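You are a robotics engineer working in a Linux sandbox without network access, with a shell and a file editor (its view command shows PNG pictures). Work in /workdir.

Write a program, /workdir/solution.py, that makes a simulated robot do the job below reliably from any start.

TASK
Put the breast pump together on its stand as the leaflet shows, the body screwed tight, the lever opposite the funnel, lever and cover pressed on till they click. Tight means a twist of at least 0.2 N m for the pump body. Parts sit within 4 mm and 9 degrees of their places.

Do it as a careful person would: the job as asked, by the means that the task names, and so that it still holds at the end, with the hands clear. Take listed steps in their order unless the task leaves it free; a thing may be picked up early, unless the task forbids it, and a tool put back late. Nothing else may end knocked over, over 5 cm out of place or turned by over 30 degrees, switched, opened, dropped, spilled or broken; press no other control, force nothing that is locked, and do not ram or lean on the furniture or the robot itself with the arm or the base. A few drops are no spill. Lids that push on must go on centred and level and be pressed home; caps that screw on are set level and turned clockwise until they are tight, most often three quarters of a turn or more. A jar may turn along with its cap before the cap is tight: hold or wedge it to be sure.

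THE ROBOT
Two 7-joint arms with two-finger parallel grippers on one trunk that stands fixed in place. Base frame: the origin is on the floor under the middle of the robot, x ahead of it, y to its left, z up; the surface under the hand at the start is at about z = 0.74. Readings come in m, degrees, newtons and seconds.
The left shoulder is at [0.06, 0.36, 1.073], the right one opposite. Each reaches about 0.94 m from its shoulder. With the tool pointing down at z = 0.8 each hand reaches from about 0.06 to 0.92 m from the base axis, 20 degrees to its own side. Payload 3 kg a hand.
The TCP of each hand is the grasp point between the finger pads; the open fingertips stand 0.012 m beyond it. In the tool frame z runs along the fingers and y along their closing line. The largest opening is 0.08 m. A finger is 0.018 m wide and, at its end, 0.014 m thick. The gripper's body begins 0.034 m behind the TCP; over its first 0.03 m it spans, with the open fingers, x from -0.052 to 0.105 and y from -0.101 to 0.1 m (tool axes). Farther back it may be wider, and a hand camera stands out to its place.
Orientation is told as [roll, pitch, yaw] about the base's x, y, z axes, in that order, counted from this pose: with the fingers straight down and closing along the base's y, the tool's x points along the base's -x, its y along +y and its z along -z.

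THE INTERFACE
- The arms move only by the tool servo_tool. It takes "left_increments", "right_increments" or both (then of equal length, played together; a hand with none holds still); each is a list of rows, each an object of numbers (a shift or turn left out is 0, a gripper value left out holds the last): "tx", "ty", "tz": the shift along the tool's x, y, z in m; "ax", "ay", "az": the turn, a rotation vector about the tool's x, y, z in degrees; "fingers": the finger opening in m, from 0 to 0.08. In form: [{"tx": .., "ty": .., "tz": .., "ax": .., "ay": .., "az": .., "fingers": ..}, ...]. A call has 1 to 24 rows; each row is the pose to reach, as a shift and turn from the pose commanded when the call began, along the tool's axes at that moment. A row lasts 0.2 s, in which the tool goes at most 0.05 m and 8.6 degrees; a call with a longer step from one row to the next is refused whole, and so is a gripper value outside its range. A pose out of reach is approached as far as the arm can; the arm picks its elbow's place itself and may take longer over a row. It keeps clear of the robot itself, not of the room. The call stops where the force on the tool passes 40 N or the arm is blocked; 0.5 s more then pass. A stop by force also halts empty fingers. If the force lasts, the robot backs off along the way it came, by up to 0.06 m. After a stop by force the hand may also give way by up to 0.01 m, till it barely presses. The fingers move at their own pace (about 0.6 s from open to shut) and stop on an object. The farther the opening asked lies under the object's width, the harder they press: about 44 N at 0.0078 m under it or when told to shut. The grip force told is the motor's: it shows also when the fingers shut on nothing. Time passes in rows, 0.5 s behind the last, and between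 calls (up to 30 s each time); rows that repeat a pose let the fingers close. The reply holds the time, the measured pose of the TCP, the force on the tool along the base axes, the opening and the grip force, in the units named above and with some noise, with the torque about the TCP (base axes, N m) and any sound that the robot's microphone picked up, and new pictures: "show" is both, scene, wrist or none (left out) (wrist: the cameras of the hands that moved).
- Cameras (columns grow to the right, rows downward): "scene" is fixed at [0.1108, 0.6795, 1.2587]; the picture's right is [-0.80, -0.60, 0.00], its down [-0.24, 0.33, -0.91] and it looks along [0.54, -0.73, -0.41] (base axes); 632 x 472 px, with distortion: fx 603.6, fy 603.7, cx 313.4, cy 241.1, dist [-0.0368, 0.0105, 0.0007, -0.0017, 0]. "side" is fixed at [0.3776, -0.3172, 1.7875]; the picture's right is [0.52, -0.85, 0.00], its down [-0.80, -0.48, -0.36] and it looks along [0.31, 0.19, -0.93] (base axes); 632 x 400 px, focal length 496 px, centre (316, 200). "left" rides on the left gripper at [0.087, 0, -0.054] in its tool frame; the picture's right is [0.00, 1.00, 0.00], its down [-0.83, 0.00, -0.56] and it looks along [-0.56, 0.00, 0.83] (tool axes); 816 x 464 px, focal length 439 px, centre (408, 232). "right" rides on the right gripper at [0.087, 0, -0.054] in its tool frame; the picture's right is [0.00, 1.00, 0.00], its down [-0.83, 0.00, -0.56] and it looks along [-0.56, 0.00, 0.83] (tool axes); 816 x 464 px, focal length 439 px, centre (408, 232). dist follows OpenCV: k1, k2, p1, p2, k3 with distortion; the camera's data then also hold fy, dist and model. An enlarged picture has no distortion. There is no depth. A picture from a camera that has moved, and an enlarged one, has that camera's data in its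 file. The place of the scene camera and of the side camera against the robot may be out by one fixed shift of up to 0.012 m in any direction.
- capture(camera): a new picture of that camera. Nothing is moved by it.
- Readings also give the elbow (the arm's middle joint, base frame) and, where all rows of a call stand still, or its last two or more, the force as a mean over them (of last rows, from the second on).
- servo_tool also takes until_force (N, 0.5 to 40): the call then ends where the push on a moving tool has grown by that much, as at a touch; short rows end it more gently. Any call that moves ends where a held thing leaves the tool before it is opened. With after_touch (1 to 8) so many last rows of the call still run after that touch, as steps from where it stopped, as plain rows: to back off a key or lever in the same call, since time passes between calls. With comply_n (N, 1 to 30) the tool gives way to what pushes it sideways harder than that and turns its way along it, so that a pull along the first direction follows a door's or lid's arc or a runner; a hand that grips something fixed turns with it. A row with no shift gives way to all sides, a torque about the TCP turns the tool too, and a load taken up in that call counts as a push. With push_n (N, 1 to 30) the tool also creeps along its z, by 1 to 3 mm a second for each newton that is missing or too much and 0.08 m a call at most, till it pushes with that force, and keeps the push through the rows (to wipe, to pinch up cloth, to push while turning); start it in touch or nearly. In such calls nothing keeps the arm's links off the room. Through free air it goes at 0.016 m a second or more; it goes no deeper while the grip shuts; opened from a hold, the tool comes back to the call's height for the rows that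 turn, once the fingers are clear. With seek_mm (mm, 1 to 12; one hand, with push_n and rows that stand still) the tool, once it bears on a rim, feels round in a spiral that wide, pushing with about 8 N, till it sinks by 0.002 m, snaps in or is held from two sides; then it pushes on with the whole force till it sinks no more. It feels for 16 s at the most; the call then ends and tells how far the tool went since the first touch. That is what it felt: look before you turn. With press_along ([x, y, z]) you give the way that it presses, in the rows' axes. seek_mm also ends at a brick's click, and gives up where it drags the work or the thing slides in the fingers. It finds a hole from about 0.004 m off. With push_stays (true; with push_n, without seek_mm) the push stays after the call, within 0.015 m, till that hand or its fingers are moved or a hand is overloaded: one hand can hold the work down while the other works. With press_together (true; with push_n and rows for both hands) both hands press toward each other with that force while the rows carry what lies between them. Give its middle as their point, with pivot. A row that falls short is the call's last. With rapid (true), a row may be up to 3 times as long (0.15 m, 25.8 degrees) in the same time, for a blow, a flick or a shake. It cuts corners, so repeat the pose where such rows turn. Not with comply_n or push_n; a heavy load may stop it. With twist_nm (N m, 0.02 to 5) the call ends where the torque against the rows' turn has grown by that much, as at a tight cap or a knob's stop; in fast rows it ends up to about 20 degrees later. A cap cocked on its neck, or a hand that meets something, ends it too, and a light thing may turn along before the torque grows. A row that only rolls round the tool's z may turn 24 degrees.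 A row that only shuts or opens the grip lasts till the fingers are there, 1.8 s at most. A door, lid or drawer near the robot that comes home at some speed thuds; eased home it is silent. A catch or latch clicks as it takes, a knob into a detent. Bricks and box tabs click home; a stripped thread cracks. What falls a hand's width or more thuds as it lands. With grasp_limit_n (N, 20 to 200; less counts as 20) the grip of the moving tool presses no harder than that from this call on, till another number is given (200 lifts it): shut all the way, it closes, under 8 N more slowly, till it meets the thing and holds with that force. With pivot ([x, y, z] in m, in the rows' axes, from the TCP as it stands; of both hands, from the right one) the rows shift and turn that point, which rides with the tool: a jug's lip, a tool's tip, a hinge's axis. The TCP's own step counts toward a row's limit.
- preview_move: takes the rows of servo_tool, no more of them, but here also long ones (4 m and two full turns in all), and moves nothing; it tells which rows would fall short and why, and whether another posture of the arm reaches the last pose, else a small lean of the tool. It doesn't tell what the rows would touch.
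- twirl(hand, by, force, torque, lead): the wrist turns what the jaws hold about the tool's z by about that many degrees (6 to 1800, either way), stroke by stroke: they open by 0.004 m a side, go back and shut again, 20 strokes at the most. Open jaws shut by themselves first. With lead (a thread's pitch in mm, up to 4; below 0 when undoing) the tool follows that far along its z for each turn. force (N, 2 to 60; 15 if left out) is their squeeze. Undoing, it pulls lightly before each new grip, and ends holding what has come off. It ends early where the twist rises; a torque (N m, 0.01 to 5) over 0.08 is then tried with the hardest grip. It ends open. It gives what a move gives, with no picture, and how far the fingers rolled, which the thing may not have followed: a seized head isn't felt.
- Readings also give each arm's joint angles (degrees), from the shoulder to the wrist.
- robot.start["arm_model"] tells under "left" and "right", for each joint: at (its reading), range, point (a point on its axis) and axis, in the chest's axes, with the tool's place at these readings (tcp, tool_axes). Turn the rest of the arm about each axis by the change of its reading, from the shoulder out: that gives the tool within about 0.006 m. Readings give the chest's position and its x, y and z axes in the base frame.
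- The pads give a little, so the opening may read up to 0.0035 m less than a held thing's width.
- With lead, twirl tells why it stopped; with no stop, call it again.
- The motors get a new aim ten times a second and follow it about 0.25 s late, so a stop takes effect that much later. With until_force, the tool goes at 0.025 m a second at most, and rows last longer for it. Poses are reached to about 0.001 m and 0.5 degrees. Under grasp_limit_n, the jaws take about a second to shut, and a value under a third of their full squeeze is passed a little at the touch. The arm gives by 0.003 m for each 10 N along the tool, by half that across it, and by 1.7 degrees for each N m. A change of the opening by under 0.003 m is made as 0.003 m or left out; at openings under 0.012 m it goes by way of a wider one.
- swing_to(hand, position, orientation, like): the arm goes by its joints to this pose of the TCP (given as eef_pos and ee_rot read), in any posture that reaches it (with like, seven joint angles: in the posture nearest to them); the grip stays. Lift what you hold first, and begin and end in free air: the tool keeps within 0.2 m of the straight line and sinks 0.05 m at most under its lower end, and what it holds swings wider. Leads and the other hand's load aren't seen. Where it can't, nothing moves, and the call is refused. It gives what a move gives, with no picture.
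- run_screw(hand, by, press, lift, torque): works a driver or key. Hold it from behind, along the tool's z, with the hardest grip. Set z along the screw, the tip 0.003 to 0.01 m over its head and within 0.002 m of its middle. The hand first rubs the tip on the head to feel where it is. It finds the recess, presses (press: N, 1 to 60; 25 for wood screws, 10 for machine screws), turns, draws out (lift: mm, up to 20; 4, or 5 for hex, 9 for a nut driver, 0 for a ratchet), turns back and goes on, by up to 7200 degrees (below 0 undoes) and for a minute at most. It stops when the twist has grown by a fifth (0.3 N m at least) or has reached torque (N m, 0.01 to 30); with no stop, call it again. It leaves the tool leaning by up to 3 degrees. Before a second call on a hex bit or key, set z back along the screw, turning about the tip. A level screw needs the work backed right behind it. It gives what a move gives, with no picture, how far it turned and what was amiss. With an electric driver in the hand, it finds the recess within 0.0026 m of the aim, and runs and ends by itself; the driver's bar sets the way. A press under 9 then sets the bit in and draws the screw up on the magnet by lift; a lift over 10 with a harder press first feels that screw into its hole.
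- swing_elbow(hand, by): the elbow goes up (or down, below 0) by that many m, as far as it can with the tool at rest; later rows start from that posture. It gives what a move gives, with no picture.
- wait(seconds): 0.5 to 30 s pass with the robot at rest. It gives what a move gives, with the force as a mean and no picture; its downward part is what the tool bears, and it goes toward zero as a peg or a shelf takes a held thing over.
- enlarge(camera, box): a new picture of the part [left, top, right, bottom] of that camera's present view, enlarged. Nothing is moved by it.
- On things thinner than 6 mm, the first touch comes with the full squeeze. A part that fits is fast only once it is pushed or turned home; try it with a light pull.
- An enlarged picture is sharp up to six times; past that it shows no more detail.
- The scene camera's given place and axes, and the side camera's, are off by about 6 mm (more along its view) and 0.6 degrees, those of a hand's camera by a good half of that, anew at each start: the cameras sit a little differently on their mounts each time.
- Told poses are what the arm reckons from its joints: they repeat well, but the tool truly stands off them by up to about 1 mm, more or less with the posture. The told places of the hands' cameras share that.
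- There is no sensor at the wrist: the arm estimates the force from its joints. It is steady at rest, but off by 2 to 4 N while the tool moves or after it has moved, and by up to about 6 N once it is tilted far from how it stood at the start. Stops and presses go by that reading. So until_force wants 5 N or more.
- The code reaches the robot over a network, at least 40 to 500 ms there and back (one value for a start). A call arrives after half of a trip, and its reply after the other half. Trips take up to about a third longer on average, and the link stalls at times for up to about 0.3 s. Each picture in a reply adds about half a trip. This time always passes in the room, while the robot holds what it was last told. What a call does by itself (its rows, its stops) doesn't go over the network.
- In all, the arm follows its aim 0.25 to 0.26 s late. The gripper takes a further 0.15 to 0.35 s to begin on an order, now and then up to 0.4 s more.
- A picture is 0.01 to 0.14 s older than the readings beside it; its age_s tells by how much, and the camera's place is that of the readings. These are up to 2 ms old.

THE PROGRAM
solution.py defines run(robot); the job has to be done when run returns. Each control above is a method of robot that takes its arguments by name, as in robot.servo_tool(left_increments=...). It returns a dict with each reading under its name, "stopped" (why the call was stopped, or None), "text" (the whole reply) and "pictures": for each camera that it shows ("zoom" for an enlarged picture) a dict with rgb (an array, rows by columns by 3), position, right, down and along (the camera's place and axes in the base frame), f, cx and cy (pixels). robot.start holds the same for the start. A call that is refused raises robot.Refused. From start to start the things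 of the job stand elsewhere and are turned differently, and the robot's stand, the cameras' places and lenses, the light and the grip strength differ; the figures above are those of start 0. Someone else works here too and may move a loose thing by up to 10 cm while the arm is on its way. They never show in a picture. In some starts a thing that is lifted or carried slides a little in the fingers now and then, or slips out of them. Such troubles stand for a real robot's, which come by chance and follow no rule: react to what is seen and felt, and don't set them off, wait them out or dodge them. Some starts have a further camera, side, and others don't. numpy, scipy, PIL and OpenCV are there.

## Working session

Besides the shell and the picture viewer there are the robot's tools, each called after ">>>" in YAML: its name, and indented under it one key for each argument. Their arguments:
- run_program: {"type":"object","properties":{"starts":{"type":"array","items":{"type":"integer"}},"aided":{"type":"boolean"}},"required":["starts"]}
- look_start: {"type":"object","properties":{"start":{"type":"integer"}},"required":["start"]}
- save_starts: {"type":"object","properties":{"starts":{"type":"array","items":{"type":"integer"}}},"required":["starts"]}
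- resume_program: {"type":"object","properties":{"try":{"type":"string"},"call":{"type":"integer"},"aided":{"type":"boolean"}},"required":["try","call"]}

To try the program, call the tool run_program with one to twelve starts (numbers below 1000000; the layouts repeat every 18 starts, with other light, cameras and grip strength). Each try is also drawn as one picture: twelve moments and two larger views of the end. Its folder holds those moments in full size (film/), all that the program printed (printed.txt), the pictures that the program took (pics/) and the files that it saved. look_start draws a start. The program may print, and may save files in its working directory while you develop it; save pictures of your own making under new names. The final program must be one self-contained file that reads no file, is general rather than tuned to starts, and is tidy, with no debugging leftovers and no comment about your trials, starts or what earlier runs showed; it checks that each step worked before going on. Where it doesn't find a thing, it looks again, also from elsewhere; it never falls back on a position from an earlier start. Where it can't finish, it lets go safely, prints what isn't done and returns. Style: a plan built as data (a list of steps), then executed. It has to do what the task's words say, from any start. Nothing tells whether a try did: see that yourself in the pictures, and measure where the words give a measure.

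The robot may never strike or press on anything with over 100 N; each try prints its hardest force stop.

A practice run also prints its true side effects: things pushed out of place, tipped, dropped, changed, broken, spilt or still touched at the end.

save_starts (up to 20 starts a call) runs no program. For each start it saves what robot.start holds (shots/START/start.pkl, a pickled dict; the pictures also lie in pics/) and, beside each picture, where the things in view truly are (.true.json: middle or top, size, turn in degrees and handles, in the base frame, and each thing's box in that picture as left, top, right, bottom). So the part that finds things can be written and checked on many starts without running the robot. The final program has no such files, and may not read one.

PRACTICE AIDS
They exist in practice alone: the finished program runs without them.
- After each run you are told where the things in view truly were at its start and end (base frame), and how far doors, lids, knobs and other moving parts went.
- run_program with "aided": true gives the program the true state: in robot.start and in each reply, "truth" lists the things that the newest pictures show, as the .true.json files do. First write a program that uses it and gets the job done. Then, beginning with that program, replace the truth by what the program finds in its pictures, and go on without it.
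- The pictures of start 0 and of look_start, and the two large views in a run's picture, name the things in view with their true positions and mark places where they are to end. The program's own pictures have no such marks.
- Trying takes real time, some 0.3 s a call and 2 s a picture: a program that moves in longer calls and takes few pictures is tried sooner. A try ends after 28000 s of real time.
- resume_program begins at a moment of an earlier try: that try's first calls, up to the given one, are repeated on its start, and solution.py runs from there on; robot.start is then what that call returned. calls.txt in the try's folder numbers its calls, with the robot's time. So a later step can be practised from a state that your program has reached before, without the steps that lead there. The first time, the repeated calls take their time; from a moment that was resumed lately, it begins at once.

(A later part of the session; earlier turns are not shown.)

```bash
cd /workdir && cat src/i_job.py
```

```text
# ------------------------------------------------------------------ putting the parts together

def above(height):
    return frame(height * MM * Z)


@dataclass
class Seat:
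    """Where a part belongs on another, in mm.

    The part travels `depth` once the two overlap, and is let go `short` of its place, the fingers opening to
    `release` at least. Fingertips that are `span` apart can press on its face at the height `top`. In its place
    it can lean by `play` degrees.
    """
    onto: str
    place: np.ndarray
    depth: float
    top: float
    span: float = 0
    short: float = 0
    release: float = 0
    thread: float = 0
    play: float = 3.2
    clicks: bool = False
    keyed: bool = False
    slanted: bool = False


SEATS = {
    "bottle": Seat("stand", above(12), 34, 94, span=20),
    "valve": Seat("bottle", above(82), 12, 24),
    "body": Seat("bottle", above(81), 25, 80, span=26, short=6, thread=7, play=5.5),
    "diaphragm": Seat("body", above(64), 16, 24, span=26),
    "stem": Seat("diaphragm", above(4.3), 20, 45.7),
    "lever": Seat("body", above(70), 43, 22.8, span=20, release=74, clicks=True, keyed=True),
    "funnel": Seat("body", PORT @ above(-18), 18, 59, span=40, play=6.5, slanted=True),
    "cushion": Seat("funnel", above(14), 45, 44, span=36, short=7, slanted=True),
    "cover": Seat("funnel", above(53), 6, 24, clicks=True, slanted=True),
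}
SAG = frame(np.array([1.3, 0, 19.1]) * MM) @ turn(Y, 5.5) @ above(-18)  # the funnel's play in the port
FLANKS = np.array([-95, 95])
PITCH = 3
SIDE_RUN_UP = 0.135
LIGHT_PUSH, FIRM_PUSH, TIGHT = 6, 32, 0.35


def crowding(hand, postures, worker_joints):
    """The cost of the postures' nearness to the other arm."""
    return 6 * np.exp(-hand.arm.gaps(postures, hand.other.cloud(worker_joints)) / 0.012)


class Assembly(Handling):
    def __init__(self, robot):
        self.fitter = None
        super().__init__(robot)

    def set_out(self, name):
        """Sets the stand where both hands can work on it."""
        if name not in self.things:
            raise Setback(f"the {name} isn't found")
        part = self.things[name]
        goal = self.free_spot(part)
        log("spot", goal[:3, 3], part.centre)
        if norm((goal - part.pose)[:3, 3]) > 5 * MM or part.pose[2, 2] < 0.99:
            hand, tool, joints = self.fetch(name, goal @ SPINS, self.hands)
            self.lay_down(hand, tool, joints)
            self.inspect(hand, part)
        if part.pose[2, 2] < 0.99:
            raise Setback(f"the {name} isn't upright")
        part.pose = frame(np.r_[part.centre[:2], TABLE])
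        self.pump.append(name)

    # -------------------------------------------------------------- measuring at the pump

    def column(self, but=None):
        """What stands upright in the stand, from the top down and put back at its known height; or else the stand."""
        for thing in self.built(1)[::-1]:
            thing.pose = frame((TABLE + SEATS["bottle"].place[2, 3] - self.things["bottle"].pose[2, 3]) * Z) @ thing.pose
        names = [name for name in self.pump[:0:-1] if name != but and not SEATS[name].slanted]
        return [self.things[name] for name in names or ["stand"]]

    def hanging(self, but=None):
        """The funnel with what is on it. It has play of its own."""
        return [self.things[name] for name in self.pump[:0:-1] if name != but and SEATS[name].slanted]

    def goal(self, name, out=0):
        return self.things[SEATS[name].onto].pose @ SEATS[name].place @ above(out)

    def home(self, name):
        """Where a part comes to rest once it is let go."""
        return self.goal(name) @ (SAG if name == "funnel" else above(SEATS[name].thread * (name not in self.pump)))

    def offset(self, name, place):
        """How far a part is above a place and beside it, in mm, and by how many degrees it is askew."""
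        pose = inv(place) @ self.things[name].pose
        askew = norm(difference(np.eye(4), pose)[1]) if SEATS[name].keyed else angle(pose[:3, 2], Z)
        return np.array([pose[2, 3] / MM, norm(pose[:2, 3]) / MM, askew])

    def within(self, name, out, beside, askew):
        return (np.abs(self.offset(name, self.home(name))) < (out, beside, askew)).all()

    def assume_home(self, name):
        part, home = self.things[name], self.home(name)
        part.pose = frame(home[:3, 3], (turn_onto(part.pose[:3, 2], home[:3, 2]) @ part.pose)[:3, :3])

    def locate_pump(self, views, but=None):
        """Fits the pump, as a whole, to the views. Returns its parts."""
        whole = self.hanging(but) + self.column(but)
        foot = whole[-1].pose
        spins = [turn(Z, spin, foot[:3, 3]) @ upright(foot) @ inv(foot) for spin in (OUTWARD if len(whole) > 2 else [0])]
        found = refit(whole, IN_STAND, views, self.things.values(), nudges(4 * MM) + spins[:5], 0.66)
        if found < 0.42:
            found = refit(whole, IN_STAND, views, self.things.values(), nudges(10 * MM) + spins[5:], 0.55)
        _S["found"] = [found]  # dev
        if found < 0.33:
            log("lost", found, shot(views, whole, self))
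            raise Setback("the pump isn't where it was")
        return whole

    def glance(self, hand):
        """Finds the pump again from above, after the body has been turned."""
        if self.offset("body", self.goal("body"))[0] < 0:
            self.assume_home("body")
        column = self.column()
        views = self.close_views([hand], np.vstack([thing.points for thing in column]))
        was = column[0].pose  # dev
        self.locate_pump(views)
        log("glance", _S.get("found"), (column[0].pose - was)[:3, 3] * 1000, difference(was, column[0].pose)[1], self.offset("body", self.goal("body")), shot(views, column, self))

    def measure(self, hands, focus):
        """Fits the first hand's load and the pump to close views from the hands."""
        part, points = hands[0].load, np.vstack([thing.points for thing in self.column() + self.hanging()])
        views = self.close_views(hands, np.vstack([part.points, points[norm(points - focus) < 0.07]]))
        top, hold = self.column()[0], hands[0].hold  # dev
        was = top.pose  # dev
        self.check_load(hands[0], views)
        fit([([part], LOOSE), (self.locate_pump(views), IN_STAND)], views, self.things.values(), 2 * MM, rounds=2)
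        log("measure", _S["found"], "pump", (top.pose - was)[:3, 3] * 1000, difference(was, top.pose)[1], angle(self.column()[-1].pose[:3, 2], Z), "hold", (inv(hands[0].tool) @ part.pose - hold)[:3, 3] * 1000, shot(views, [part] + self.column() + self.hanging(), self))
        hands[0].take_on(part)

    def locate_on_pump(self, name, views):
        """Fits the pump, and then a part at its seat, to the views. Returns the support for the part."""
        part, others = self.things[name], self.things.values()
        self.assume_home(name)
        self.locate_pump(views, but=name)
        groups = [([part], ON_SEAT), (self.column(name), IN_STAND)]
        if hanging := self.hanging(name):
            funnel = hanging[-1].pose
            sags = [turn_onto(funnel[:3, 2], place[:3, 2], funnel[:3, 3]) for place in (self.home("funnel"), self.goal("funnel"))]
            found = refit(hanging, ON_SEAT, views, others, [np.eye(4)] + sags)
            _S["found"] += [found, self.offset("funnel", self.home("funnel"))]  # dev
            groups.append((hanging, ON_SEAT))
        self.assume_home(name)
        astray = nudges(2.5 * MM) + [above(out) for out in (4, -4, 9)]
        astray += [turn(Z, spin) for spin in ([] if part.shape.round else OUTWARD[1:])]
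        astray += [above(tilt / 2) @ turn(axis, tilt, part.shape.centre) for tilt in (14, 28) for axis in (X, Y, -X, -Y)]
        home = part.pose
        found = refit([part], ON_SEAT, views, others, home @ np.array(astray) @ inv(part.pose), 0.66)
        if found < 0.5:
            tilts = [np.eye(4)] + [turn(spin[:3, 0], tilt) for tilt in (15, 35) for spin in SPINS[::8]]
            perched = [home @ above(out) @ tilt for tilt in tilts for out in np.arange(8, SEATS[name].depth + 9, 8)]
            found = refit([part], LOOSE, views, others, np.array([part.pose] + perched) @ inv(part.pose), 0.66)
        fit(groups, views, others, 2 * MM, rounds=2)
        return found

    def review(self, name, hand):
        """Measures how a part sits on the pump. While that looks odd, the other hand looks from further sides."""
        part, views = self.things[name], []
        self.assume_home(name)
        points = part.points
        shown = np.vstack([points, self.things[SEATS[name].onto].points])
        for _ in range(3):
            views = self.close_views(self.onlookers(hand, points, hand.joints[None], views), shown) + views[1:]
            found = self.locate_on_pump(name, views)
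            log("review", name, found, _S["found"], self.offset(name, self.home(name)), share_of(["table", "white"], part, views[0], colour_labels(views[0])), shot(views, [part] + self.column() + self.hanging(), self))
            if found > 0.5 and self.within(name, 4, 2.8, 6.5):
                break
        tru(self, name, SEATS[name].onto, "body", "bottle")  # dev
        pale = part.shape.colour != "white" and share_of(["table", "white"], part, views[0], colour_labels(views[0])) > 0.85
        if found < 0.3 or pale:
            raise self.lost(part, "isn't on the pump")

    def onlookers(self, hand, points, postures, earlier_views=()):
        hand.busy = True
        return [hand] + [hand.other] * self.watch(hand.other, points, postures, earlier_views)

    # -------------------------------------------------------------- fitting a part

    def insert(self, name):
        """Puts a part in its place. One that isn't seen on the table may be at its seat already."""
        self.things.setdefault(name, Thing(SHAPES[name], self.home(name)))
        seat, hands = SEATS[name], [self.fitter] if SEATS[name].slanted else self.hands
        if self.holder() or not self.within(name, 14, 7, 20):
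            hand = self.put_in(name, hands)
        else:
            hand, tool, joints = self.pressing(name, hands)
            self.travel(hand, backed(tool, HOVER), joints, 0.08)
        for presses in range(4):
            self.review(name, hand)
            if self.is_home(name, presses):
                self.pump.append(name)
                self.clicks = 0
                return
            if self.within(name, *((14, 7, 20) if presses < 2 else (5, 5, 11))):
                self.press(name, hand, FIRM_PUSH if seat.clicks else LIGHT_PUSH + 2)
            else:
                hand = self.put_in(name, hands)
        raise Setback(f"the {name} doesn't sit right")

    def is_home(self, name, presses):
        seat = SEATS[name]
        if seat.clicks:
            return self.clicks or (presses > 1 and self.within(name, 1.2, 2.5, 7))
        return self.within(name, *((3.3, 4, 7.5) if presses > 1 else (3 if seat.thread else 2.3, 2.8, seat.play)))

    def put_in(self, name, hands):
        """Fetches a part, lines it up with its seat, puts it in and lets go. Returns the hand that did it."""
        part, seat = self.things[name], SEATS[name]
        try:
            hand, tool, joints = self.fetch(name, self.goal(name, seat.short) @ SPINS[:1 if seat.keyed else None], hands)
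        except Unreachable:
            if self.within(name, 25, 15, 45):
                del self.things[name]
            elif self.fitter and norm(part.centre - self.things["stand"].centre) < 0.16:
                self.make_room(part)
            raise
        axis = self.goal(name)[:3, 2]
        line = np.array([frame((out - seat.short) * MM * axis) @ tool for out in (seat.depth + 18, 0, seat.depth + 50)])
        postures = hand.arm.solve(line, joints)[0]
        self.travel(hand, line[2], postures[2])
        if seat.slanted:
            self.back_up(hand, postures)
        hands = [hand] if seat.slanted else self.onlookers(hand, carry(self.goal(name, seat.depth / 2), part.shape.points), postures)
        hand.move(line[0])
        self.line_up(name, hands)

        def remaining():
            return self.offset(name, self.goal(name, seat.short))[0] * MM

        axis, unloaded, self.clicks = self.goal(name)[:3, 2], hand.force, 0
        hand.slide(frame(-remaining() * axis) @ hand.aim, 2.5 * MM, until_force=15)
        if not self.clicks:
            force, beyond = (FIRM_PUSH, 8 * MM) if seat.clicks else (LIGHT_PUSH, 3 * MM)
            self.push(hand, -axis, force, unloaded, remaining() + beyond)
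        log("pushed", self.clicks, self.offset(name, self.goal(name, seat.short)))
        if not self.clicks:
            hand.slide(hand.tool, 3 * MM)
            self.measure(hands, part.centre)
            log("seen", self.offset(name, self.goal(name, seat.short)))
            if remaining() > 6 * MM:
                hand.slide(frame((seat.depth + 10) * MM * axis) @ hand.aim, 5 * MM)
                raise Setback(f"the {name} caught on its way in")
        hand.let_go(opening=seat.release * MM)
        if seat.slanted:
            self.unbrace(hand.other)
        return hand

    def line_up(self, name, hands):
        """Brings the held part before its seat, till the pictures show it in line."""
        part, hand, out = self.things[name], hands[0], SEATS[name].depth + 7
        for lap in range(5):
            self.measure(hands, self.goal(name, out)[:3, 3])
            goal = self.goal(name, out)
            if not SEATS[name].keyed:
                goal = frame(goal[:3, 3], (turn_onto(part.pose[:3, 2], goal[:3, 2]) @ part.pose)[:3, :3])
            log("line up", difference(part.pose, goal)[0] * 1000, difference(part.pose, goal)[1])
            settled = lap and close_to(part.pose, goal, 1.5, 2)
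            if not close_to(part.pose, goal, 30, 15):
                break
            hand.move(goal @ inv(part.pose) @ hand.aim, 6 * MM)
            if settled:
                return
        raise Setback(f"the {name} can't be lined up")

    def pressing(self, name, hands):
        """The hand, pose and posture before it that best put the fingertips just over a part."""
        seat, part = SEATS[name], self.things[name]
        proud = carry(inv(self.home(name)), part.points)[:, 2].max() / MM
        tools = self.home(name) @ SPINS @ grip_pose(max(proud, seat.top) + 4, 0, 0, 12)
        choices = []
        for hand in hands:
            joints, costs = self.appraise(hand, tools, seat.span * MM, np.zeros(len(tools)), self.cloud(part), 0)
            choices += zip(costs + np.abs(joints - hand.joints).max(1) / 100, itertools.repeat(hand), tools, joints)
        cost, *best = cheapest(choices)
        if not np.isfinite(cost):
            raise Setback(f"the {name} can't be reached")
        return best

    def press(self, name, hand, force):
        """Presses a part home with the fingertips."""
        seat, (hand, tool, joints) = SEATS[name], self.pressing(name, [hand])
        self.travel(hand, backed(tool, 0.04), joints, seat.span * MM)
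        if seat.slanted:
            self.back_up(hand, hand.arm.solve(tool[None], joints)[0])
        unloaded = hand.force
        hand.slide(tool, 5 * MM, until_force=15)
        self.push(hand, tool[:3, 2], force, unloaded, 0.022)
        hand.draw_back(HOVER)
        if seat.slanted:
            self.unbrace(hand.other)

    # -------------------------------------------------------------- holding the bottle and turning the body

    def side_holds(self, hand, bearings, cloud):
        """Poses that hold the bottle from the side, pointing along the bearings; their postures and costs."""
        waist = frame(spot(self.things["bottle"].pose, 60 * MM * Z))
        tools = np.array([waist @ grip_pose(0, around, -63, 8) for around in bearings])
        joints, costs = self.appraise(hand, tools, 0.07, np.zeros(len(tools)), cloud, 5 * MM, SIDE_RUN_UP)
        return tools, hand.arm.solve(tools, joints)[0], costs

    def brace(self, hand, bearings, worker_joints):
        bearings, asides = np.array([(around + aside, aside) for around in bearings for aside in range(-18, 19, 6)]).T
        tools, joints, costs = self.side_holds(hand, bearings, self.cloud(*self.built()))
        costs += (asides / 15) ** 2 + crowding(hand, joints, worker_joints)
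        cost, tool, joints = cheapest(zip(costs, tools, joints))
        log("brace", hand.name, bearings[np.argmin(costs)], asides[np.argmin(costs)], cost, hand.arm.gaps(joints[None], hand.other.cloud(worker_joints)) * 1000)
        if not np.isfinite(cost):
            raise Setback("there is no room to hold the bottle")
        hand.other.busy = True
        self.travel(hand, *hand.arm.behind(tool, joints, SIDE_RUN_UP), 0.07)
        self.close_on(hand, tool, 0.053, SHAPES["bottle"])
        hand.busy = True

    def back_up(self, hand, postures):
        """Has the other hand hold the bottle, with a finger behind it, while this one works on the port."""
        self.brace(hand.other, self.port_bearing() + FLANKS, postures)

    def unbrace(self, hand):
        hand.let_go(SIDE_RUN_UP, 0.071)

    def make_room(self, part):
        """Slides the pump away from a part that lies under it."""
        self.travel(self.fitter, self.rest(self.fitter))
        self.back_up(self.fitter, self.fitter.joints)
        holder, cloud = self.fitter.other, self.cloud(*self.built())
        points, obstacles = np.vstack([thing.points for thing in self.built()]), cKDTree(cloud)
        shifts = np.array([frame(0.06 * spin[:3, 0]) for spin in SPINS[::2]])
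        costs = [-100 * norm((carry(shift, points) - part.centre)[:, :2]).min()
                 if obstacles.query(carry(shift, points))[0].min() > 6 * MM else np.inf for shift in shifts]
        costs = self.appraise(holder, shifts @ holder.aim, 0.07, costs, cloud, 5 * MM, SIDE_RUN_UP)[1]
        cost, shift = cheapest(zip(costs, shifts))
        log("shift", cost, shift[:3, 3])
        if np.isfinite(cost):
            holder.move(shift @ holder.aim, 5 * MM)
            for thing in self.built():
                thing.pose = shift @ thing.pose
        self.unbrace(holder)

    def grip_ring(self, hand, way, arounds=(0, 180)):
        """Takes the body from above, so that the wrist has the most room to turn that way: 1 is clockwise."""
        body = self.things["body"]
        if hand.load:
            hand.let_go(0.05)
        grasps = np.array([grip_pose(66, around, 0, 3.5) for around in arounds])
        joints, costs = hand.arm.solve(body.pose @ grasps)
        k = np.argmax(np.where(np.isfinite(costs), hand.arm.roll_room(joints, way), -1))
        self.travel(hand, backed(body.pose @ grasps[k], 0.05), joints[k], 0.064)
        self.glance(hand)
        self.close_on(hand, upright(body.pose @ above(66)) @ above(-66) @ grasps[k], 0.05, body.shape)
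        hand.take_on(body)

    def stroke(self, hand, degrees, press=False, step=12):
        """Rolls the hand clockwise; with press, it leans on the thread and follows it down."""
        rolls = np.linspace(0, degrees, int(abs(degrees) / step) + 2)
        sinks = (2 + rolls * PITCH / 360) * press
        return hand.servo([above(-sink) @ hand.aim @ turn(Z, roll) for roll, sink in zip(rolls, sinks)])

    def turn_body(self, hand, degrees, press=False):
        way = np.sign(degrees)
        while degrees * way > 3:
            if not hand.load or hand.arm.roll_room(hand.joints, way) < min(abs(degrees), 100):
                self.grip_ring(hand, way)
            part = way * np.clip(hand.arm.roll_room(hand.joints, way), 3, abs(degrees))
            self.stroke(hand, part, press)
            log("stroke", part, hand.force, hand.torque, hand.joints)
            degrees -= part

    def port_bearing(self):
        return bearing(self.things["body"].pose[:3, 0])

    def screw(self, name):
        """Runs the body down its thread, then holds the bottle and tightens it."""
        body, choices = self.things[name], []
        for holder in self.hands:
            holding, costs = self.side_holds(holder, AROUND, self.cloud(*self.built()))[1:]
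            starts = np.array([frame(body.pose[:3, 3]) @ grip_pose(66, around + 225, 0, 3.5) for around in AROUND])
            joints, awkward = holder.other.arm.solve(starts)
            costs += awkward + np.maximum(70 - holder.other.arm.roll_room(joints, 1), 0) / 10
            choices += [(costs[k] + crowding(holder, holding[[k]], joints[k])[0], holder, around)
                        for k, around in enumerate(AROUND)]
        cost, holder, around = cheapest(choices)
        hand, least = holder.other, max(self.offset(name, self.goal(name))[0] - 0.5, 0) * 360 / PITCH
        log("screw", cost, holder.name, around, least)
        self.travel(holder, self.rest(holder))
        self.turn_body(hand, least + (self.port_bearing() - least - around - 45) % 360, press=True)
        self.grip_ring(hand, 1, [180])
        self.brace(holder, [around], hand.joints)
        self.tighten(hand, holder)
        self.unbrace(holder)
        hand.let_go(0.05)
        self.review(name, hand)
        if not self.within(name, 2.5, 3.5, 5):
            raise Setback(f"the {name} hasn't gone down its thread")

    def tighten(self, hand, holder):
        """Turns in short strokes, till the arms at rest bear a firm twist after three in a row.

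        The fingers slip before the twist grows too large. For the hand to go back, the bottle is let turn along.
        """
        start = hand.aim
        for _ in range(10):
            holder.open(0.062)
            hand.slide(start)
            unloaded, firm = hand.torque - holder.torque, 0
            holder.grip(0.053, SHAPES["bottle"])
            for _ in range(int(min(90, hand.arm.roll_room(hand.joints, 1)) / 7.5)):
                if self.stroke(hand, 7.5, step=4):
                    break
                firm = firm + 1 if (hand.torque - holder.torque - unloaded)[2] / 2 > TIGHT else 0
                log("tighten", firm, difference(start, hand.tool)[1][2], (hand.torque - holder.torque - unloaded)[2] / 2, hand.torque[2], holder.torque[2], hand.force, holder.width * 1000)
                tru(self, "body", "bottle")  # dev
                if firm == 3:
                    return
        raise Setback("the body doesn't get tight")

    def face(self, name):
        """Turns the pump in its stand so that one hand can work on the port while the other holds the bottle."""
        body, choices = self.things[name], []
        cloud = self.cloud(*(thing for part, thing in self.things.items() if part not in (*FIXTURES, "cushion", "cover")))
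        for hand in self.hands:
            holding, costs = self.side_holds(hand.other, AROUND, cloud)[1:]
            far = sum(not np.isfinite(self.taking(hand, part, grasps_of(part).seating)[1].min())
                      for part, seat in SEATS.items() if seat.slanted and part in self.things)
            for k, side in itertools.product(np.flatnonzero(np.isfinite(costs)), FLANKS):
                port = frame(body.pose[:3, 3]) @ turn(Z, AROUND[k] + side) @ PORT
                tools = np.array([port @ grip_pose(50, around, 0, 0) for around in AROUND[::3]])
                joints, awkward = hand.arm.solve(tools)
                drawn, more = hand.arm.solve(backed(tools, 0.1), joints)
                cost = costs[k] + np.sort(awkward + more)[1] / 2 + 3 * far
                cost += crowding(hand.other, holding[[k]], np.vstack([joints, drawn]))[0]
                choices.append((cost, hand, AROUND[k] + side))
                _S.setdefault("face", []).append((cost, hand.name, wrap(AROUND[k] + side), side, costs[k], np.sort(awkward + more)[1] / 2, far))  # dev
        cost, self.fitter, around = cheapest(choices)
        log("face", cost, self.fitter.name, around, self.port_bearing())
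        hand = min(self.hands, key=lambda hand: norm(hand.tool[:3, 3] - body.centre))
        self.travel(hand.other, self.rest(hand.other))
        self.turn_body(hand, wrap(self.port_bearing() - around))
        if hand.load:
            hand.let_go()
            self.glance(hand)

    def straighten(self, name):
        """Presses on the pump from above if the work on the port has left it leaning in its stand."""
        if angle(self.things["bottle"].pose[:3, 2], Z) > 1.8:
            hand = self.pressing("lever", self.hands)[0]
            self.press("lever", hand, LIGHT_PUSH + 6)
            self.review(name, hand)

    # -------------------------------------------------------------- after a setback, and at the end

    def step_back(self):
        """Lets go of the pump and draws both hands back. A part that is carried stays in its hand."""
        for hand in sorted(self.hands, key=lambda hand: hand.load is not None):
            hand.slide(hand.tool, 5 * MM)
            if hand.girth and (hand.load is None or hand.load in self.built()):
                hand.let_go(0.12, 0.07)
            else:
                hand.draw_back(0.06)

    def get_ready(self, setbacks):
        """After a setback, finds everything anew; but a part that is still in the hand first gets another try."""
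        for hand in self.hands:
            hand.busy = False
        if setbacks:
            self.step_back()
        if not self.things or (setbacks and not (self.holder() and setbacks % 2)):
            if self.holder():
                self.put_aside(self.holder())
            self.survey()

    def clear_away(self):
        if self.holder():
            self.put_aside(self.holder())
        for hand in self.hands:
            self.travel(hand, self.rest(hand))
```

```bash
cd /workdir && cat src/e_arm.py src/f_hand.py src/z_plan.py
```

```text
# ------------------------------------------------------------------ reach and clearance

FINGERS_DOWN = np.diag([-1.0, 1.0, -1.0])
EASY = np.array([0, 0, 0, 110, 0, 55, -45.0])
FUSS = np.array([1 / 150, 0, 1 / 45, 1 / 150, 1 / 90, 1 / 90, 1 / 220])


def tool_pose(position, angles=(0, 0, 0)):
    return frame(position, Rotation.from_euler("xyz", angles, degrees=True).as_matrix() @ FINGERS_DOWN)


def tool_angles(pose):
    return Rotation.from_matrix(pose[:3, :3] @ FINGERS_DOWN).as_euler("xyz", degrees=True)


def backed(tools, distance):
    return tools @ frame(-distance * Z)


class Arm:
    """The arm's kinematics, for stacks of postures in degrees."""
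    # The forearm bows toward the robot's middle: spheres by their distance from the wrist, offset and radius, in mm.
    FOREARM = np.array([(320, 0, 65), (260, 0, 62), (200, 25, 60), (140, 72, 45), (70, 88, 45), (0, 80, 55), (0, 40, 55),
                        (0, 0, 55)]) * MM
    RADII = np.r_[0.125, 0.09, 0.07, 0.065, 0.065, FOREARM[:, 2], 0.052, 0.052, 0.052]

    def __init__(self, model, chest):
        self.at = np.array(model["at"], float)
        self.low, self.high = np.array(model["range"], float).T + [[6], [-6]]
        self.low[3] = max(self.low[3], 40)
        self.points, self.axes = carry(chest, np.array(model["point"])), unit(np.array(model["axis"]) @ chest[:3, :3].T)
        self.tool = chest @ frame(model["tcp"], Rotation.from_matrix(np.transpose(model["tool_axes"])).as_matrix())
        self.roll = np.sign(self.axes[6] @ self.tool[:3, 2])

    def chain(self, joints):
        pose = np.tile(np.eye(4), (len(joints), 1, 1))
        points, axes = [], []
        for point, axis, change in zip(self.points, self.axes, (joints - self.at).T * DEG):
            points.append(spot(pose, point))
            axes.append(pose[:, :3, :3] @ axis)
            spin = np.zeros((4, 4))
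            spin[:3] = np.c_[np.cross(np.eye(3), axis), np.cross(point, axis)]
            pose = pose @ (np.eye(4) + np.multiply.outer(np.sin(change), spin)
                           + np.multiply.outer(1 - np.cos(change), spin @ spin))
        return np.stack(points, 1), np.stack(axes, 1), pose @ self.tool

    def tools(self, joints):
        return self.chain(joints)[2]

    def roll_room(self, joints, way):
        """How many degrees the wrist can still roll: way is 1 for clockwise, as seen along the tool, or -1."""
        return self.high[6] - joints[..., 6] if way * self.roll > 0 else joints[..., 6] - self.low[6]

    def spheres(self, joints):
        points, axes, tools = self.chain(joints)
        shoulder, bend, elbow, wrist = (points[:, k] for k in (0, 2, 3, 5))
        forearm = unit(axes[:, 4] * ((elbow - wrist) * axes[:, 4]).sum(1, keepdims=True))
        inward = -np.sign(self.points[0, 1]) * axes[:, 5]
        return np.stack([shoulder, (shoulder + bend) / 2, bend, elbow - 0.05 * axes[:, 3], elbow + 0.05 * axes[:, 3]]
                        + [wrist + along * forearm + aside * inward for along, aside, _ in self.FOREARM]
                        + [spot(tools, -back * Z) for back in (0.16, 0.2, 0.24)], 1)

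    def gaps(self, joints, cloud):
        """For each posture, the least distance from the arm's links to a cloud of points."""
        return (cKDTree(cloud).query(self.spheres(joints))[0] - self.RADII).min(1)

    def solve(self, tools, near=None):
        """Postures that reach the poses, and their awkwardness: infinite for a pose out of reach."""
        joints = np.array(np.broadcast_to(EASY if near is None else near, (len(tools), 7)), float)
        if not len(tools):
            return joints, np.zeros(0)
        if near is None:
            joints[:, 0] = bearing(spot(tools, -0.2 * Z) - self.points[0]) * np.sign(self.axes[0, 2])
        for lap in range(45 if near is None else 12):
            points, axes, now = self.chain(joints)
            swing = Rotation.from_matrix(tools[:, :3, :3] @ np.swapaxes(now[:, :3, :3], 1, 2)).as_rotvec()
            miss = np.c_[(tools - now)[:, :3, 3] / 0.3, swing]
            slopes = np.concatenate([np.cross(axes, now[:, None, :3, 3] - points) / 0.3, axes], axis=2)
            wish = (EASY - joints) * FUSS ** 2 * 1200 * DEG * (near is None and lap < 38)
            wish[:, 6] = 0
            rest = miss - np.einsum("nji,nj->ni", slopes, wish)
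            pull = np.linalg.solve(np.swapaxes(slopes, 1, 2) @ slopes + 0.003 * np.eye(6), rest[..., None])
            step = (wish + (slopes @ pull)[..., 0]) / DEG
            step *= np.minimum(1, 20 / (np.abs(step).max(1, keepdims=True) + 1e-9))
            if near is None and lap < 3:
                step = np.outer((swing * axes[:, 6]).sum(1) / DEG, np.eye(7)[6])
            joints[:, :6] = np.clip(joints + step, self.low, self.high)[:, :6]
            joints[:, 6] += step[:, 6]
            if near is None:
                joints[:, 6] = EASY[6] + wrap(joints[:, 6] - EASY[6])
        spare = np.minimum(joints - self.low, self.high - joints)
        cost = (((joints - EASY) * FUSS) ** 2).sum(1) + 2 * np.exp(-np.abs(spare) / 10).sum(1)
        return joints, np.where((norm(miss) < 0.004) & (spare[:, 6] >= 0), cost, np.inf)

    def toward(self, tool, near, shift):
        """A pose shifted as far along a way as the arm reaches, and the posture there."""
        tools = np.array([frame(share * shift) @ tool for share in np.linspace(1, 0, 11)])
        joints, costs = self.solve(tools, near)
        k = np.argmax(np.r_[np.isfinite(costs[:-1]), True])
        return tools[k], joints[k]

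    def behind(self, tool, near, distance):
        return self.toward(tool, near, -distance * tool[:3, 2])


def finger_room(tools, widths, cloud):
    """The least distances from the fingers, and from the rest of the gripper, to a cloud of points."""
    room = np.full((2, len(tools)), 0.05)
    widths = np.broadcast_to(widths, len(tools))
    for k, back in enumerate(inv(tools)):
        local = carry(back, cloud)
        local = local[(local[:, 2] < 0.03) & (np.abs(local[:, 1]) < 0.15)]
        if len(local):
            room[1, k] = PALM.field(local).min()
            local[:, 1] = np.abs(local[:, 1]) - widths[k] / 2
            room[0, k] = FINGER.field(local).min()
    return room


def table_room(tools, widths):
    """The heights over the table of the fingers, and of the rest of the gripper."""
    up, height = tools[:, 2, :3].copy(), tools[:, 2, 3] - TABLE
    palm = (up @ np.vstack(PALM.chunks).T).min(1)
    up[:, 1] = -np.abs(up[:, 1])
    return height + [(up @ np.vstack(FINGER.chunks).T).min(1) + up[:, 1] * widths / 2, palm]


def thinned(points, spacing):
    return points[np.unique((points / spacing).round() @ (1, 1e4, 1e8), return_index=True)[1]]


# ------------------------------------------------------------------ ways to hold the parts

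AROUND = np.arange(0, 360, 15)
SPINS = np.array([turn(Z, around) for around in np.arange(0, 360, 7.5)])
ANY_PITCH = tuple(range(-165, 181, 15))
ACROSS = tuple(pitch for pitch in ANY_PITCH if 60 <= abs(pitch) <= 120)


def grip_pose(height, around, pitch, depth):
    return backed(frame(height * MM * Z) @ turn(Z, around) @ turn(Y, 180 + pitch), depth * MM)


@dataclass
class Band:
    """A girdle by which a part can be held, in mm. Up to `seat` degrees of pitch it serves to fit the part.

    The fingers close across the girdle or, if `rim` gives its radius, on its two faces. They keep `berth` steps
    of SPINS away from what juts out of it.
    """
    height: float
    width: float
    seat: float = -1
    cost: float = 0
    depths: tuple = (3.5, 7)
    place: np.ndarray = field(default_factory=lambda: np.eye(4))
    play: float = 1.5
    pitches: tuple = ANY_PITCH
    rim: float = 0
    berth: int = 0

    def poses(self, pitch, depth):
        if self.rim:
            edge = frame((self.rim * MM, 0, self.height * MM)) @ turn(X, 90 * np.sign(pitch))
            return SPINS @ edge @ grip_pose(0, 0, abs(pitch), depth)
        return self.place @ SPINS @ grip_pose(self.height, 0, pitch, depth)


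def on_handle(x, z, lean, cost=1.5):
    place = frame(np.array([x, 0, z]) * MM) @ turn(Y, lean)
    return Band(0, 8.2, cost=cost, depths=(5, 8), place=place, play=2.5, pitches=ACROSS)


def on_rim(radius, low, high, cost=1.5):
    return Band((low + high) / 2, high - low, cost=cost, depths=(0, 6), pitches=ACROSS, rim=radius)


BANDS = {
    "stand": [Band(35, 64, seat=45)],
    "bottle": [Band(88.5, 37, seat=30), Band(59, 53, seat=60, cost=0.5), Band(40, 53), Band(15, 53, cost=0.3)],
    "valve": [Band(20, 16, seat=30, depths=(7, 8.5)), Band(13, 36, cost=0.5), Band(5, 30.4, cost=0.3)],
    "body": [Band(66, 50, seat=0), Band(64, 50, cost=0.2), Band(8.5, 46.8), Band(35, 26, cost=0.2),
             Band(-10, 26.8, cost=0.6, place=PORT), on_rim(21, 0, 18), on_rim(21, 57, 80)],
    "diaphragm": [Band(20.5, 43, seat=15, depths=(8.5,)), Band(20, 43), Band(7, 36.4, cost=0.3)],
    "stem": [Band(34, 12, seat=45), Band(20, 12, cost=0.2), Band(1.5, 26.6, cost=1)],
    "lever": [Band(11, 51, seat=0, berth=2), on_handle(-59.5, -25, 9), on_handle(-61, -40, 0), on_handle(-60.5, -52, 0),
              on_handle(-62, -63, 11, 2), on_handle(-62, -63, 23, 3), on_handle(-53, -1, 26, 2),
              on_handle(-61, -40, -12, 2.5), on_rim(23, 0, 22.8, 0)],
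    "funnel": [Band(56.5, 55.8, seat=0, depths=(8.5,)), Band(52, 59.8, cost=1.2), Band(20, 25), Band(9, 19.6, cost=0.3)],
    "cushion": [Band(41, 48.8, seat=15, depths=(8.5,)), Band(41, 48.8, cost=0.5), Band(7, 13.6, cost=0.3)],
    "cover": [Band(17, 18, seat=15, depths=(5.5, 7.5)), Band(20, 18, cost=0.3), Band(7, 62, cost=0.5, depths=(7, 9.5))],
}


@dataclass
class Grasps:
    """Tool poses in a part's axes. They come in runs that differ only by the turn round the band."""
    poses: np.ndarray
    widths: np.ndarray
    costs: np.ndarray
    seating: np.ndarray


def opened(width):
    return np.minimum(width + 14 * MM, 0.08)


def eased(width):
    return np.minimum(width + 8 * MM, 0.08)


@cache
def grasps_of(name):
    shape, runs = SHAPES[name], []
    for band_ in BANDS[name]:
        for pitch, depth in itertools.product(band_.pitches, band_.depths):
            poses = band_.poses(pitch, depth)
            tried, width = poses[:1] if shape.round else poses, band_.width * MM
            fits = finger_room(tried, width + 2 * band_.play * MM, shape.points)[0] > 0
            for back in (0, 0.012, 0.03):
                room = finger_room(backed(tried[fits], back), opened(width), shape.points)
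                fits[fits] = (room[0] > 0) & (room[1] > 4 * MM)
            fits = ndimage.minimum_filter1d(fits, 1 + 2 * band_.berth, mode="wrap")
            cost = np.where(fits, band_.cost + 0.1 * (depth - band_.depths[0]), np.inf)
            seating = (pitch / 20) ** 2 if abs(pitch) <= band_.seat else np.inf
            if fits.any():
                runs.append((poses, *(np.full(len(poses), value) for value in (width, cost, seating))))
    return Grasps(*(np.concatenate(column) for column in zip(*runs)))


# ------------------------------------------------------------------ the hands

HOVER = 0.075


class Setback(Exception):
    """Something didn't go as planned. The step is tried again after a fresh look."""


class Unreachable(Setback):
    """No hand can take a part from where it lies."""


class Refusal(Setback):
    """The robot refused a call, and nothing moved."""


def straight(start, end, stride):
    shift, spin = difference(start, end)
    count = int(max(norm(shift) / stride, norm(spin) / min(8, 600 * stride))) + 1
    return [start @ twist(np.r_[shift, spin * DEG] * (k + 1) / count) for k in range(count)]


def between(start, end, step):
    return np.linspace(start, end, int(np.abs(end - start).max() / step) + 2)[1:]


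def close_to(pose, other, millimetres, degrees):
    shift, spin = difference(pose, other)
    return norm(shift) < millimetres * MM and norm(spin) < degrees


class Hand:
    """An arm with its gripper and its camera.

    `aim` is the pose last commanded and `tool` the one read. `load` is the part carried, `hold` its pose in the
    tool's axes, and `girth` the free width of what is gripped. A hand that is `busy` doesn't make way.
    `mishaps` are the poses at which a grip has failed.
    """

    def __init__(self, call, name, start):
        self.call, self.name, self.side = call, name, 1 if name == "left" else -1
        self.arm = Arm(start["arm_model"][name], frame(start["chest position"], np.transpose(start["chest axes"])))
        self.camera, self.other, self.busy, self.mishaps = Camera(), None, False, []
        self.load, self.hold, self.girth = None, None, 0
        self.read(start)
        self.aim = self.tool
        self.finder = View(start["pictures"][name], self.camera)
        self.eye = inv(self.tool) @ self.finder.told

    def read(self, reply):
        position, angles, self.joints, self.width, self.force, self.torque = (
            np.array(reply[f"{self.name}_{key}"], float)
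            for key in ("eef_pos", "ee_rot", "joint angles", "grip_width", "contact_force", "ft_torque"))
        self.squeeze = reply[f"{self.name}_grasp_force"]  # dev
        self.force = np.array(reply.get(f"{self.name}_mean force", self.force), float)
        self.tool = tool_pose(position, angles)
        if self.load:
            self.load.pose = self.tool @ self.hold
            if self.load.shape.soft and self.girth > 0.02:
                squeezed = min((self.width + 0.5 * MM) / self.girth, 1)
                self.load.squash = inv(self.hold) @ np.diag([1, squeezed, 1, 1]) @ self.hold

    def take_on(self, thing):
        self.load, self.hold = thing, inv(self.tool) @ thing.pose

    def forget(self):
        if self.load:
            self.load.squash = np.eye(4)
        self.load = None

    def servo(self, poses, opening=None, **options):
        """Runs through the poses, a row each. Returns why the arm stopped early, or None."""
        for first in range(0, len(poses), 20):
            batch = poses[first:first + 20]
            rows = [dict(zip(("tx", "ty", "tz", "ax", "ay", "az"), np.concatenate(difference(self.aim, pose)).tolist()))
                    for pose in batch]
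            if opening is not None:
                rows[0]["fingers"] = float(opening)
            stopped = self.call("servo_tool", **{f"{self.name}_increments": rows}, **options)["stopped"]
            if stopped:
                return stopped
            self.aim = batch[-1]
        return None

    def slide(self, goal, stride=0.03, **options):
        return self.servo(straight(self.aim, goal, stride), **options)

    def move(self, goal, stride=0.03, **options):
        """Goes straight to a pose in free air."""
        for _ in range(3):
            stopped = self.slide(goal, stride, **options)
            if stopped:
                raise Setback(f"the {self.name} arm was stopped: {stopped}")
            if close_to(self.tool, goal, 2, 1):
                return
            self.servo([self.aim])
            if close_to(self.tool, goal, 2, 1):
                return
            self.aim = self.tool
        if not close_to(self.tool, goal, 5, 2.5):
            raise Setback(f"the {self.name} arm fell short")

    def go(self, joints):
        """Goes to a posture. Rows let the elbow wander when the tool turns far, so such ways are swung."""
        tools = self.arm.tools(between(self.joints, joints, 1.5))
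        far = not close_to(self.tool, tools[-1], 500, 20) or abs(joints[2] - self.joints[2]) > 15
        try:
            stopped = self.swing(tools[-1], joints) if far else self.follow(tools)
        except Refusal:
            stopped = self.follow(tools)
        if stopped:
            raise Setback(f"the {self.name} arm was stopped: {stopped}")

    def swing(self, tool, joints):
        stopped = self.call("swing_to", hand=self.name, position=tool[:3, 3].tolist(),
                            orientation=tool_angles(tool).tolist(), like=joints.tolist())["stopped"]
        self.aim = self.tool if stopped else tool
        return stopped

    def follow(self, tools):
        rows = [self.aim]
        for tool, following in zip(tools, [*tools[1:], None]):
            if following is None or not close_to(rows[-1], following, 39, 7.9):
                rows += straight(rows[-1], tool, 0.04)
        return self.servo(rows[1:])

    def grip(self, girth, shape):
        self.girth = girth
        self.servo([self.aim], 0, grasp_limit_n=30 if shape.soft else 200)

    def open(self, width):
        self.forget()
        self.girth = 0
        self.servo([self.aim], width)

    def draw_back(self, distance):
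        self.slide(self.arm.behind(self.aim, self.joints, 0.02)[0], 0.01)
        self.slide(self.arm.behind(self.aim, self.joints, distance - 0.02)[0])
        self.busy = False

    def let_go(self, distance=HOVER, opening=0):
        """Takes the strain off the arm, opens the fingers and draws them back."""
        if not close_to(self.aim, self.tool, 1, 1):
            self.slide(self.tool, 3 * MM)
        self.open(max(opening, eased(self.girth), eased(self.width + 2 * MM)))
        self.draw_back(distance)

    def hull(self):
        """Points on the gripper and its load, in the tool's axes."""
        points = [thing.points for thing in gripper(np.eye(4), self.width)]
        if self.load:
            points.append(carry(self.hold, self.load.shape.points))
        return thinned(np.vstack(points), 0.02)

    def cloud(self, joints=None):
        """Points on the whole arm, as it stands or in another posture."""
        joints = np.atleast_2d(self.joints if joints is None else joints)
        ball = unit(np.array([corner for corner in box(*[(-1, 0, 1)] * 3) if any(corner)], float))
        links = self.arm.spheres(joints)[:, :, None] + Arm.RADII[:, None, None] * ball
        return np.vstack([links.reshape(-1, 3), carry(self.arm.tools(joints), self.hull()).reshape(-1, 3)])

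    def unseen(self, shape, grasps):
        """For each grasp, the share of the shape that would be out of the camera's view."""
        local = carry(inv(grasps @ self.eye), shape.points[::len(shape.points) // 40])
        return (np.abs(local[..., :2]) * self.finder.f > local[..., 2:] * self.finder.size / 2).any(-1).mean(1)

    def as_view(self, picture, play):
        return View(picture, self.camera, fingers(self.tool, self.width) + gripper(self.other.tool, self.other.width), play)

    def look(self):
        return self.as_view(self.call("capture", camera=self.name)["pictures"][self.name], POSTURE)

    def zoom(self, points, border=12 * MM, play=FIXED):
        """An enlarged view of some points."""
        self.finder.told, self.finder.nudge, size = self.tool @ self.eye, np.eye(4), self.finder.size
        pixels, depth = self.finder.project(points)
        spread = border * self.finder.f / np.median(depth)
        low, high = np.clip(pixels.min(0) - spread, 0, size), np.clip(pixels.max(0) + spread, 0, size)
        span = size * np.clip(((high - low) / size).max(), 1 / 6, 1)
        corner = np.clip((low + high - span) / 2, 0, size - span)
        reply = self.call("enlarge", camera=self.name, box=np.r_[corner, corner + span].astype(int).tolist())
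        return self.as_view(reply["pictures"]["zoom"], play)


PLAN = [
    (Assembly.set_out, "stand"),
    (Assembly.insert, "bottle"),
    (Assembly.insert, "valve"),
    (Assembly.insert, "body"),
    (Assembly.screw, "body"),
    (Assembly.face, "body"),
    (Assembly.insert, "diaphragm"),
    (Assembly.insert, "stem"),
    (Assembly.insert, "lever"),
    (Assembly.insert, "funnel"),
    (Assembly.insert, "cushion"),
    (Assembly.insert, "cover"),
    (Assembly.straighten, "cover"),
]
ATTEMPTS = 8


def carry_out(job, plan):
    """Works through the plan, going back to any part that has come off again. Returns the steps left undone."""
    done, setbacks, attempts = 0, 0, [0] * len(plan)
    done = _S["done"]  # dev
    while done < len(plan) and attempts[done] < ATTEMPTS:
        attempts[done] += 1
        try:
            job.get_ready(setbacks)
            done = next((k for k in range(done) if plan[k][1] not in job.pump), done)
            action, name = plan[done]
            _S["done"] = done  # dev
            log("STEP", action.__name__, name, setbacks)
            action(job, name)
            done, setbacks = done + 1, 0
        except Setback as setback:
            log("SETBACK", setback)
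            print(f"Setback: {setback}")
            setbacks += 1
    return plan[done:]


def run(robot):
    job = Assembly(robot)
    undone = carry_out(job, PLAN)
    with suppress(Setback):
        if undone:
            job.step_back()
        job.clear_away()
    if undone:
        print("Not done:", ", ".join(f"{action.__name__} {name}" for action, name in undone))
    else:
        print("The pump is put together.")
```

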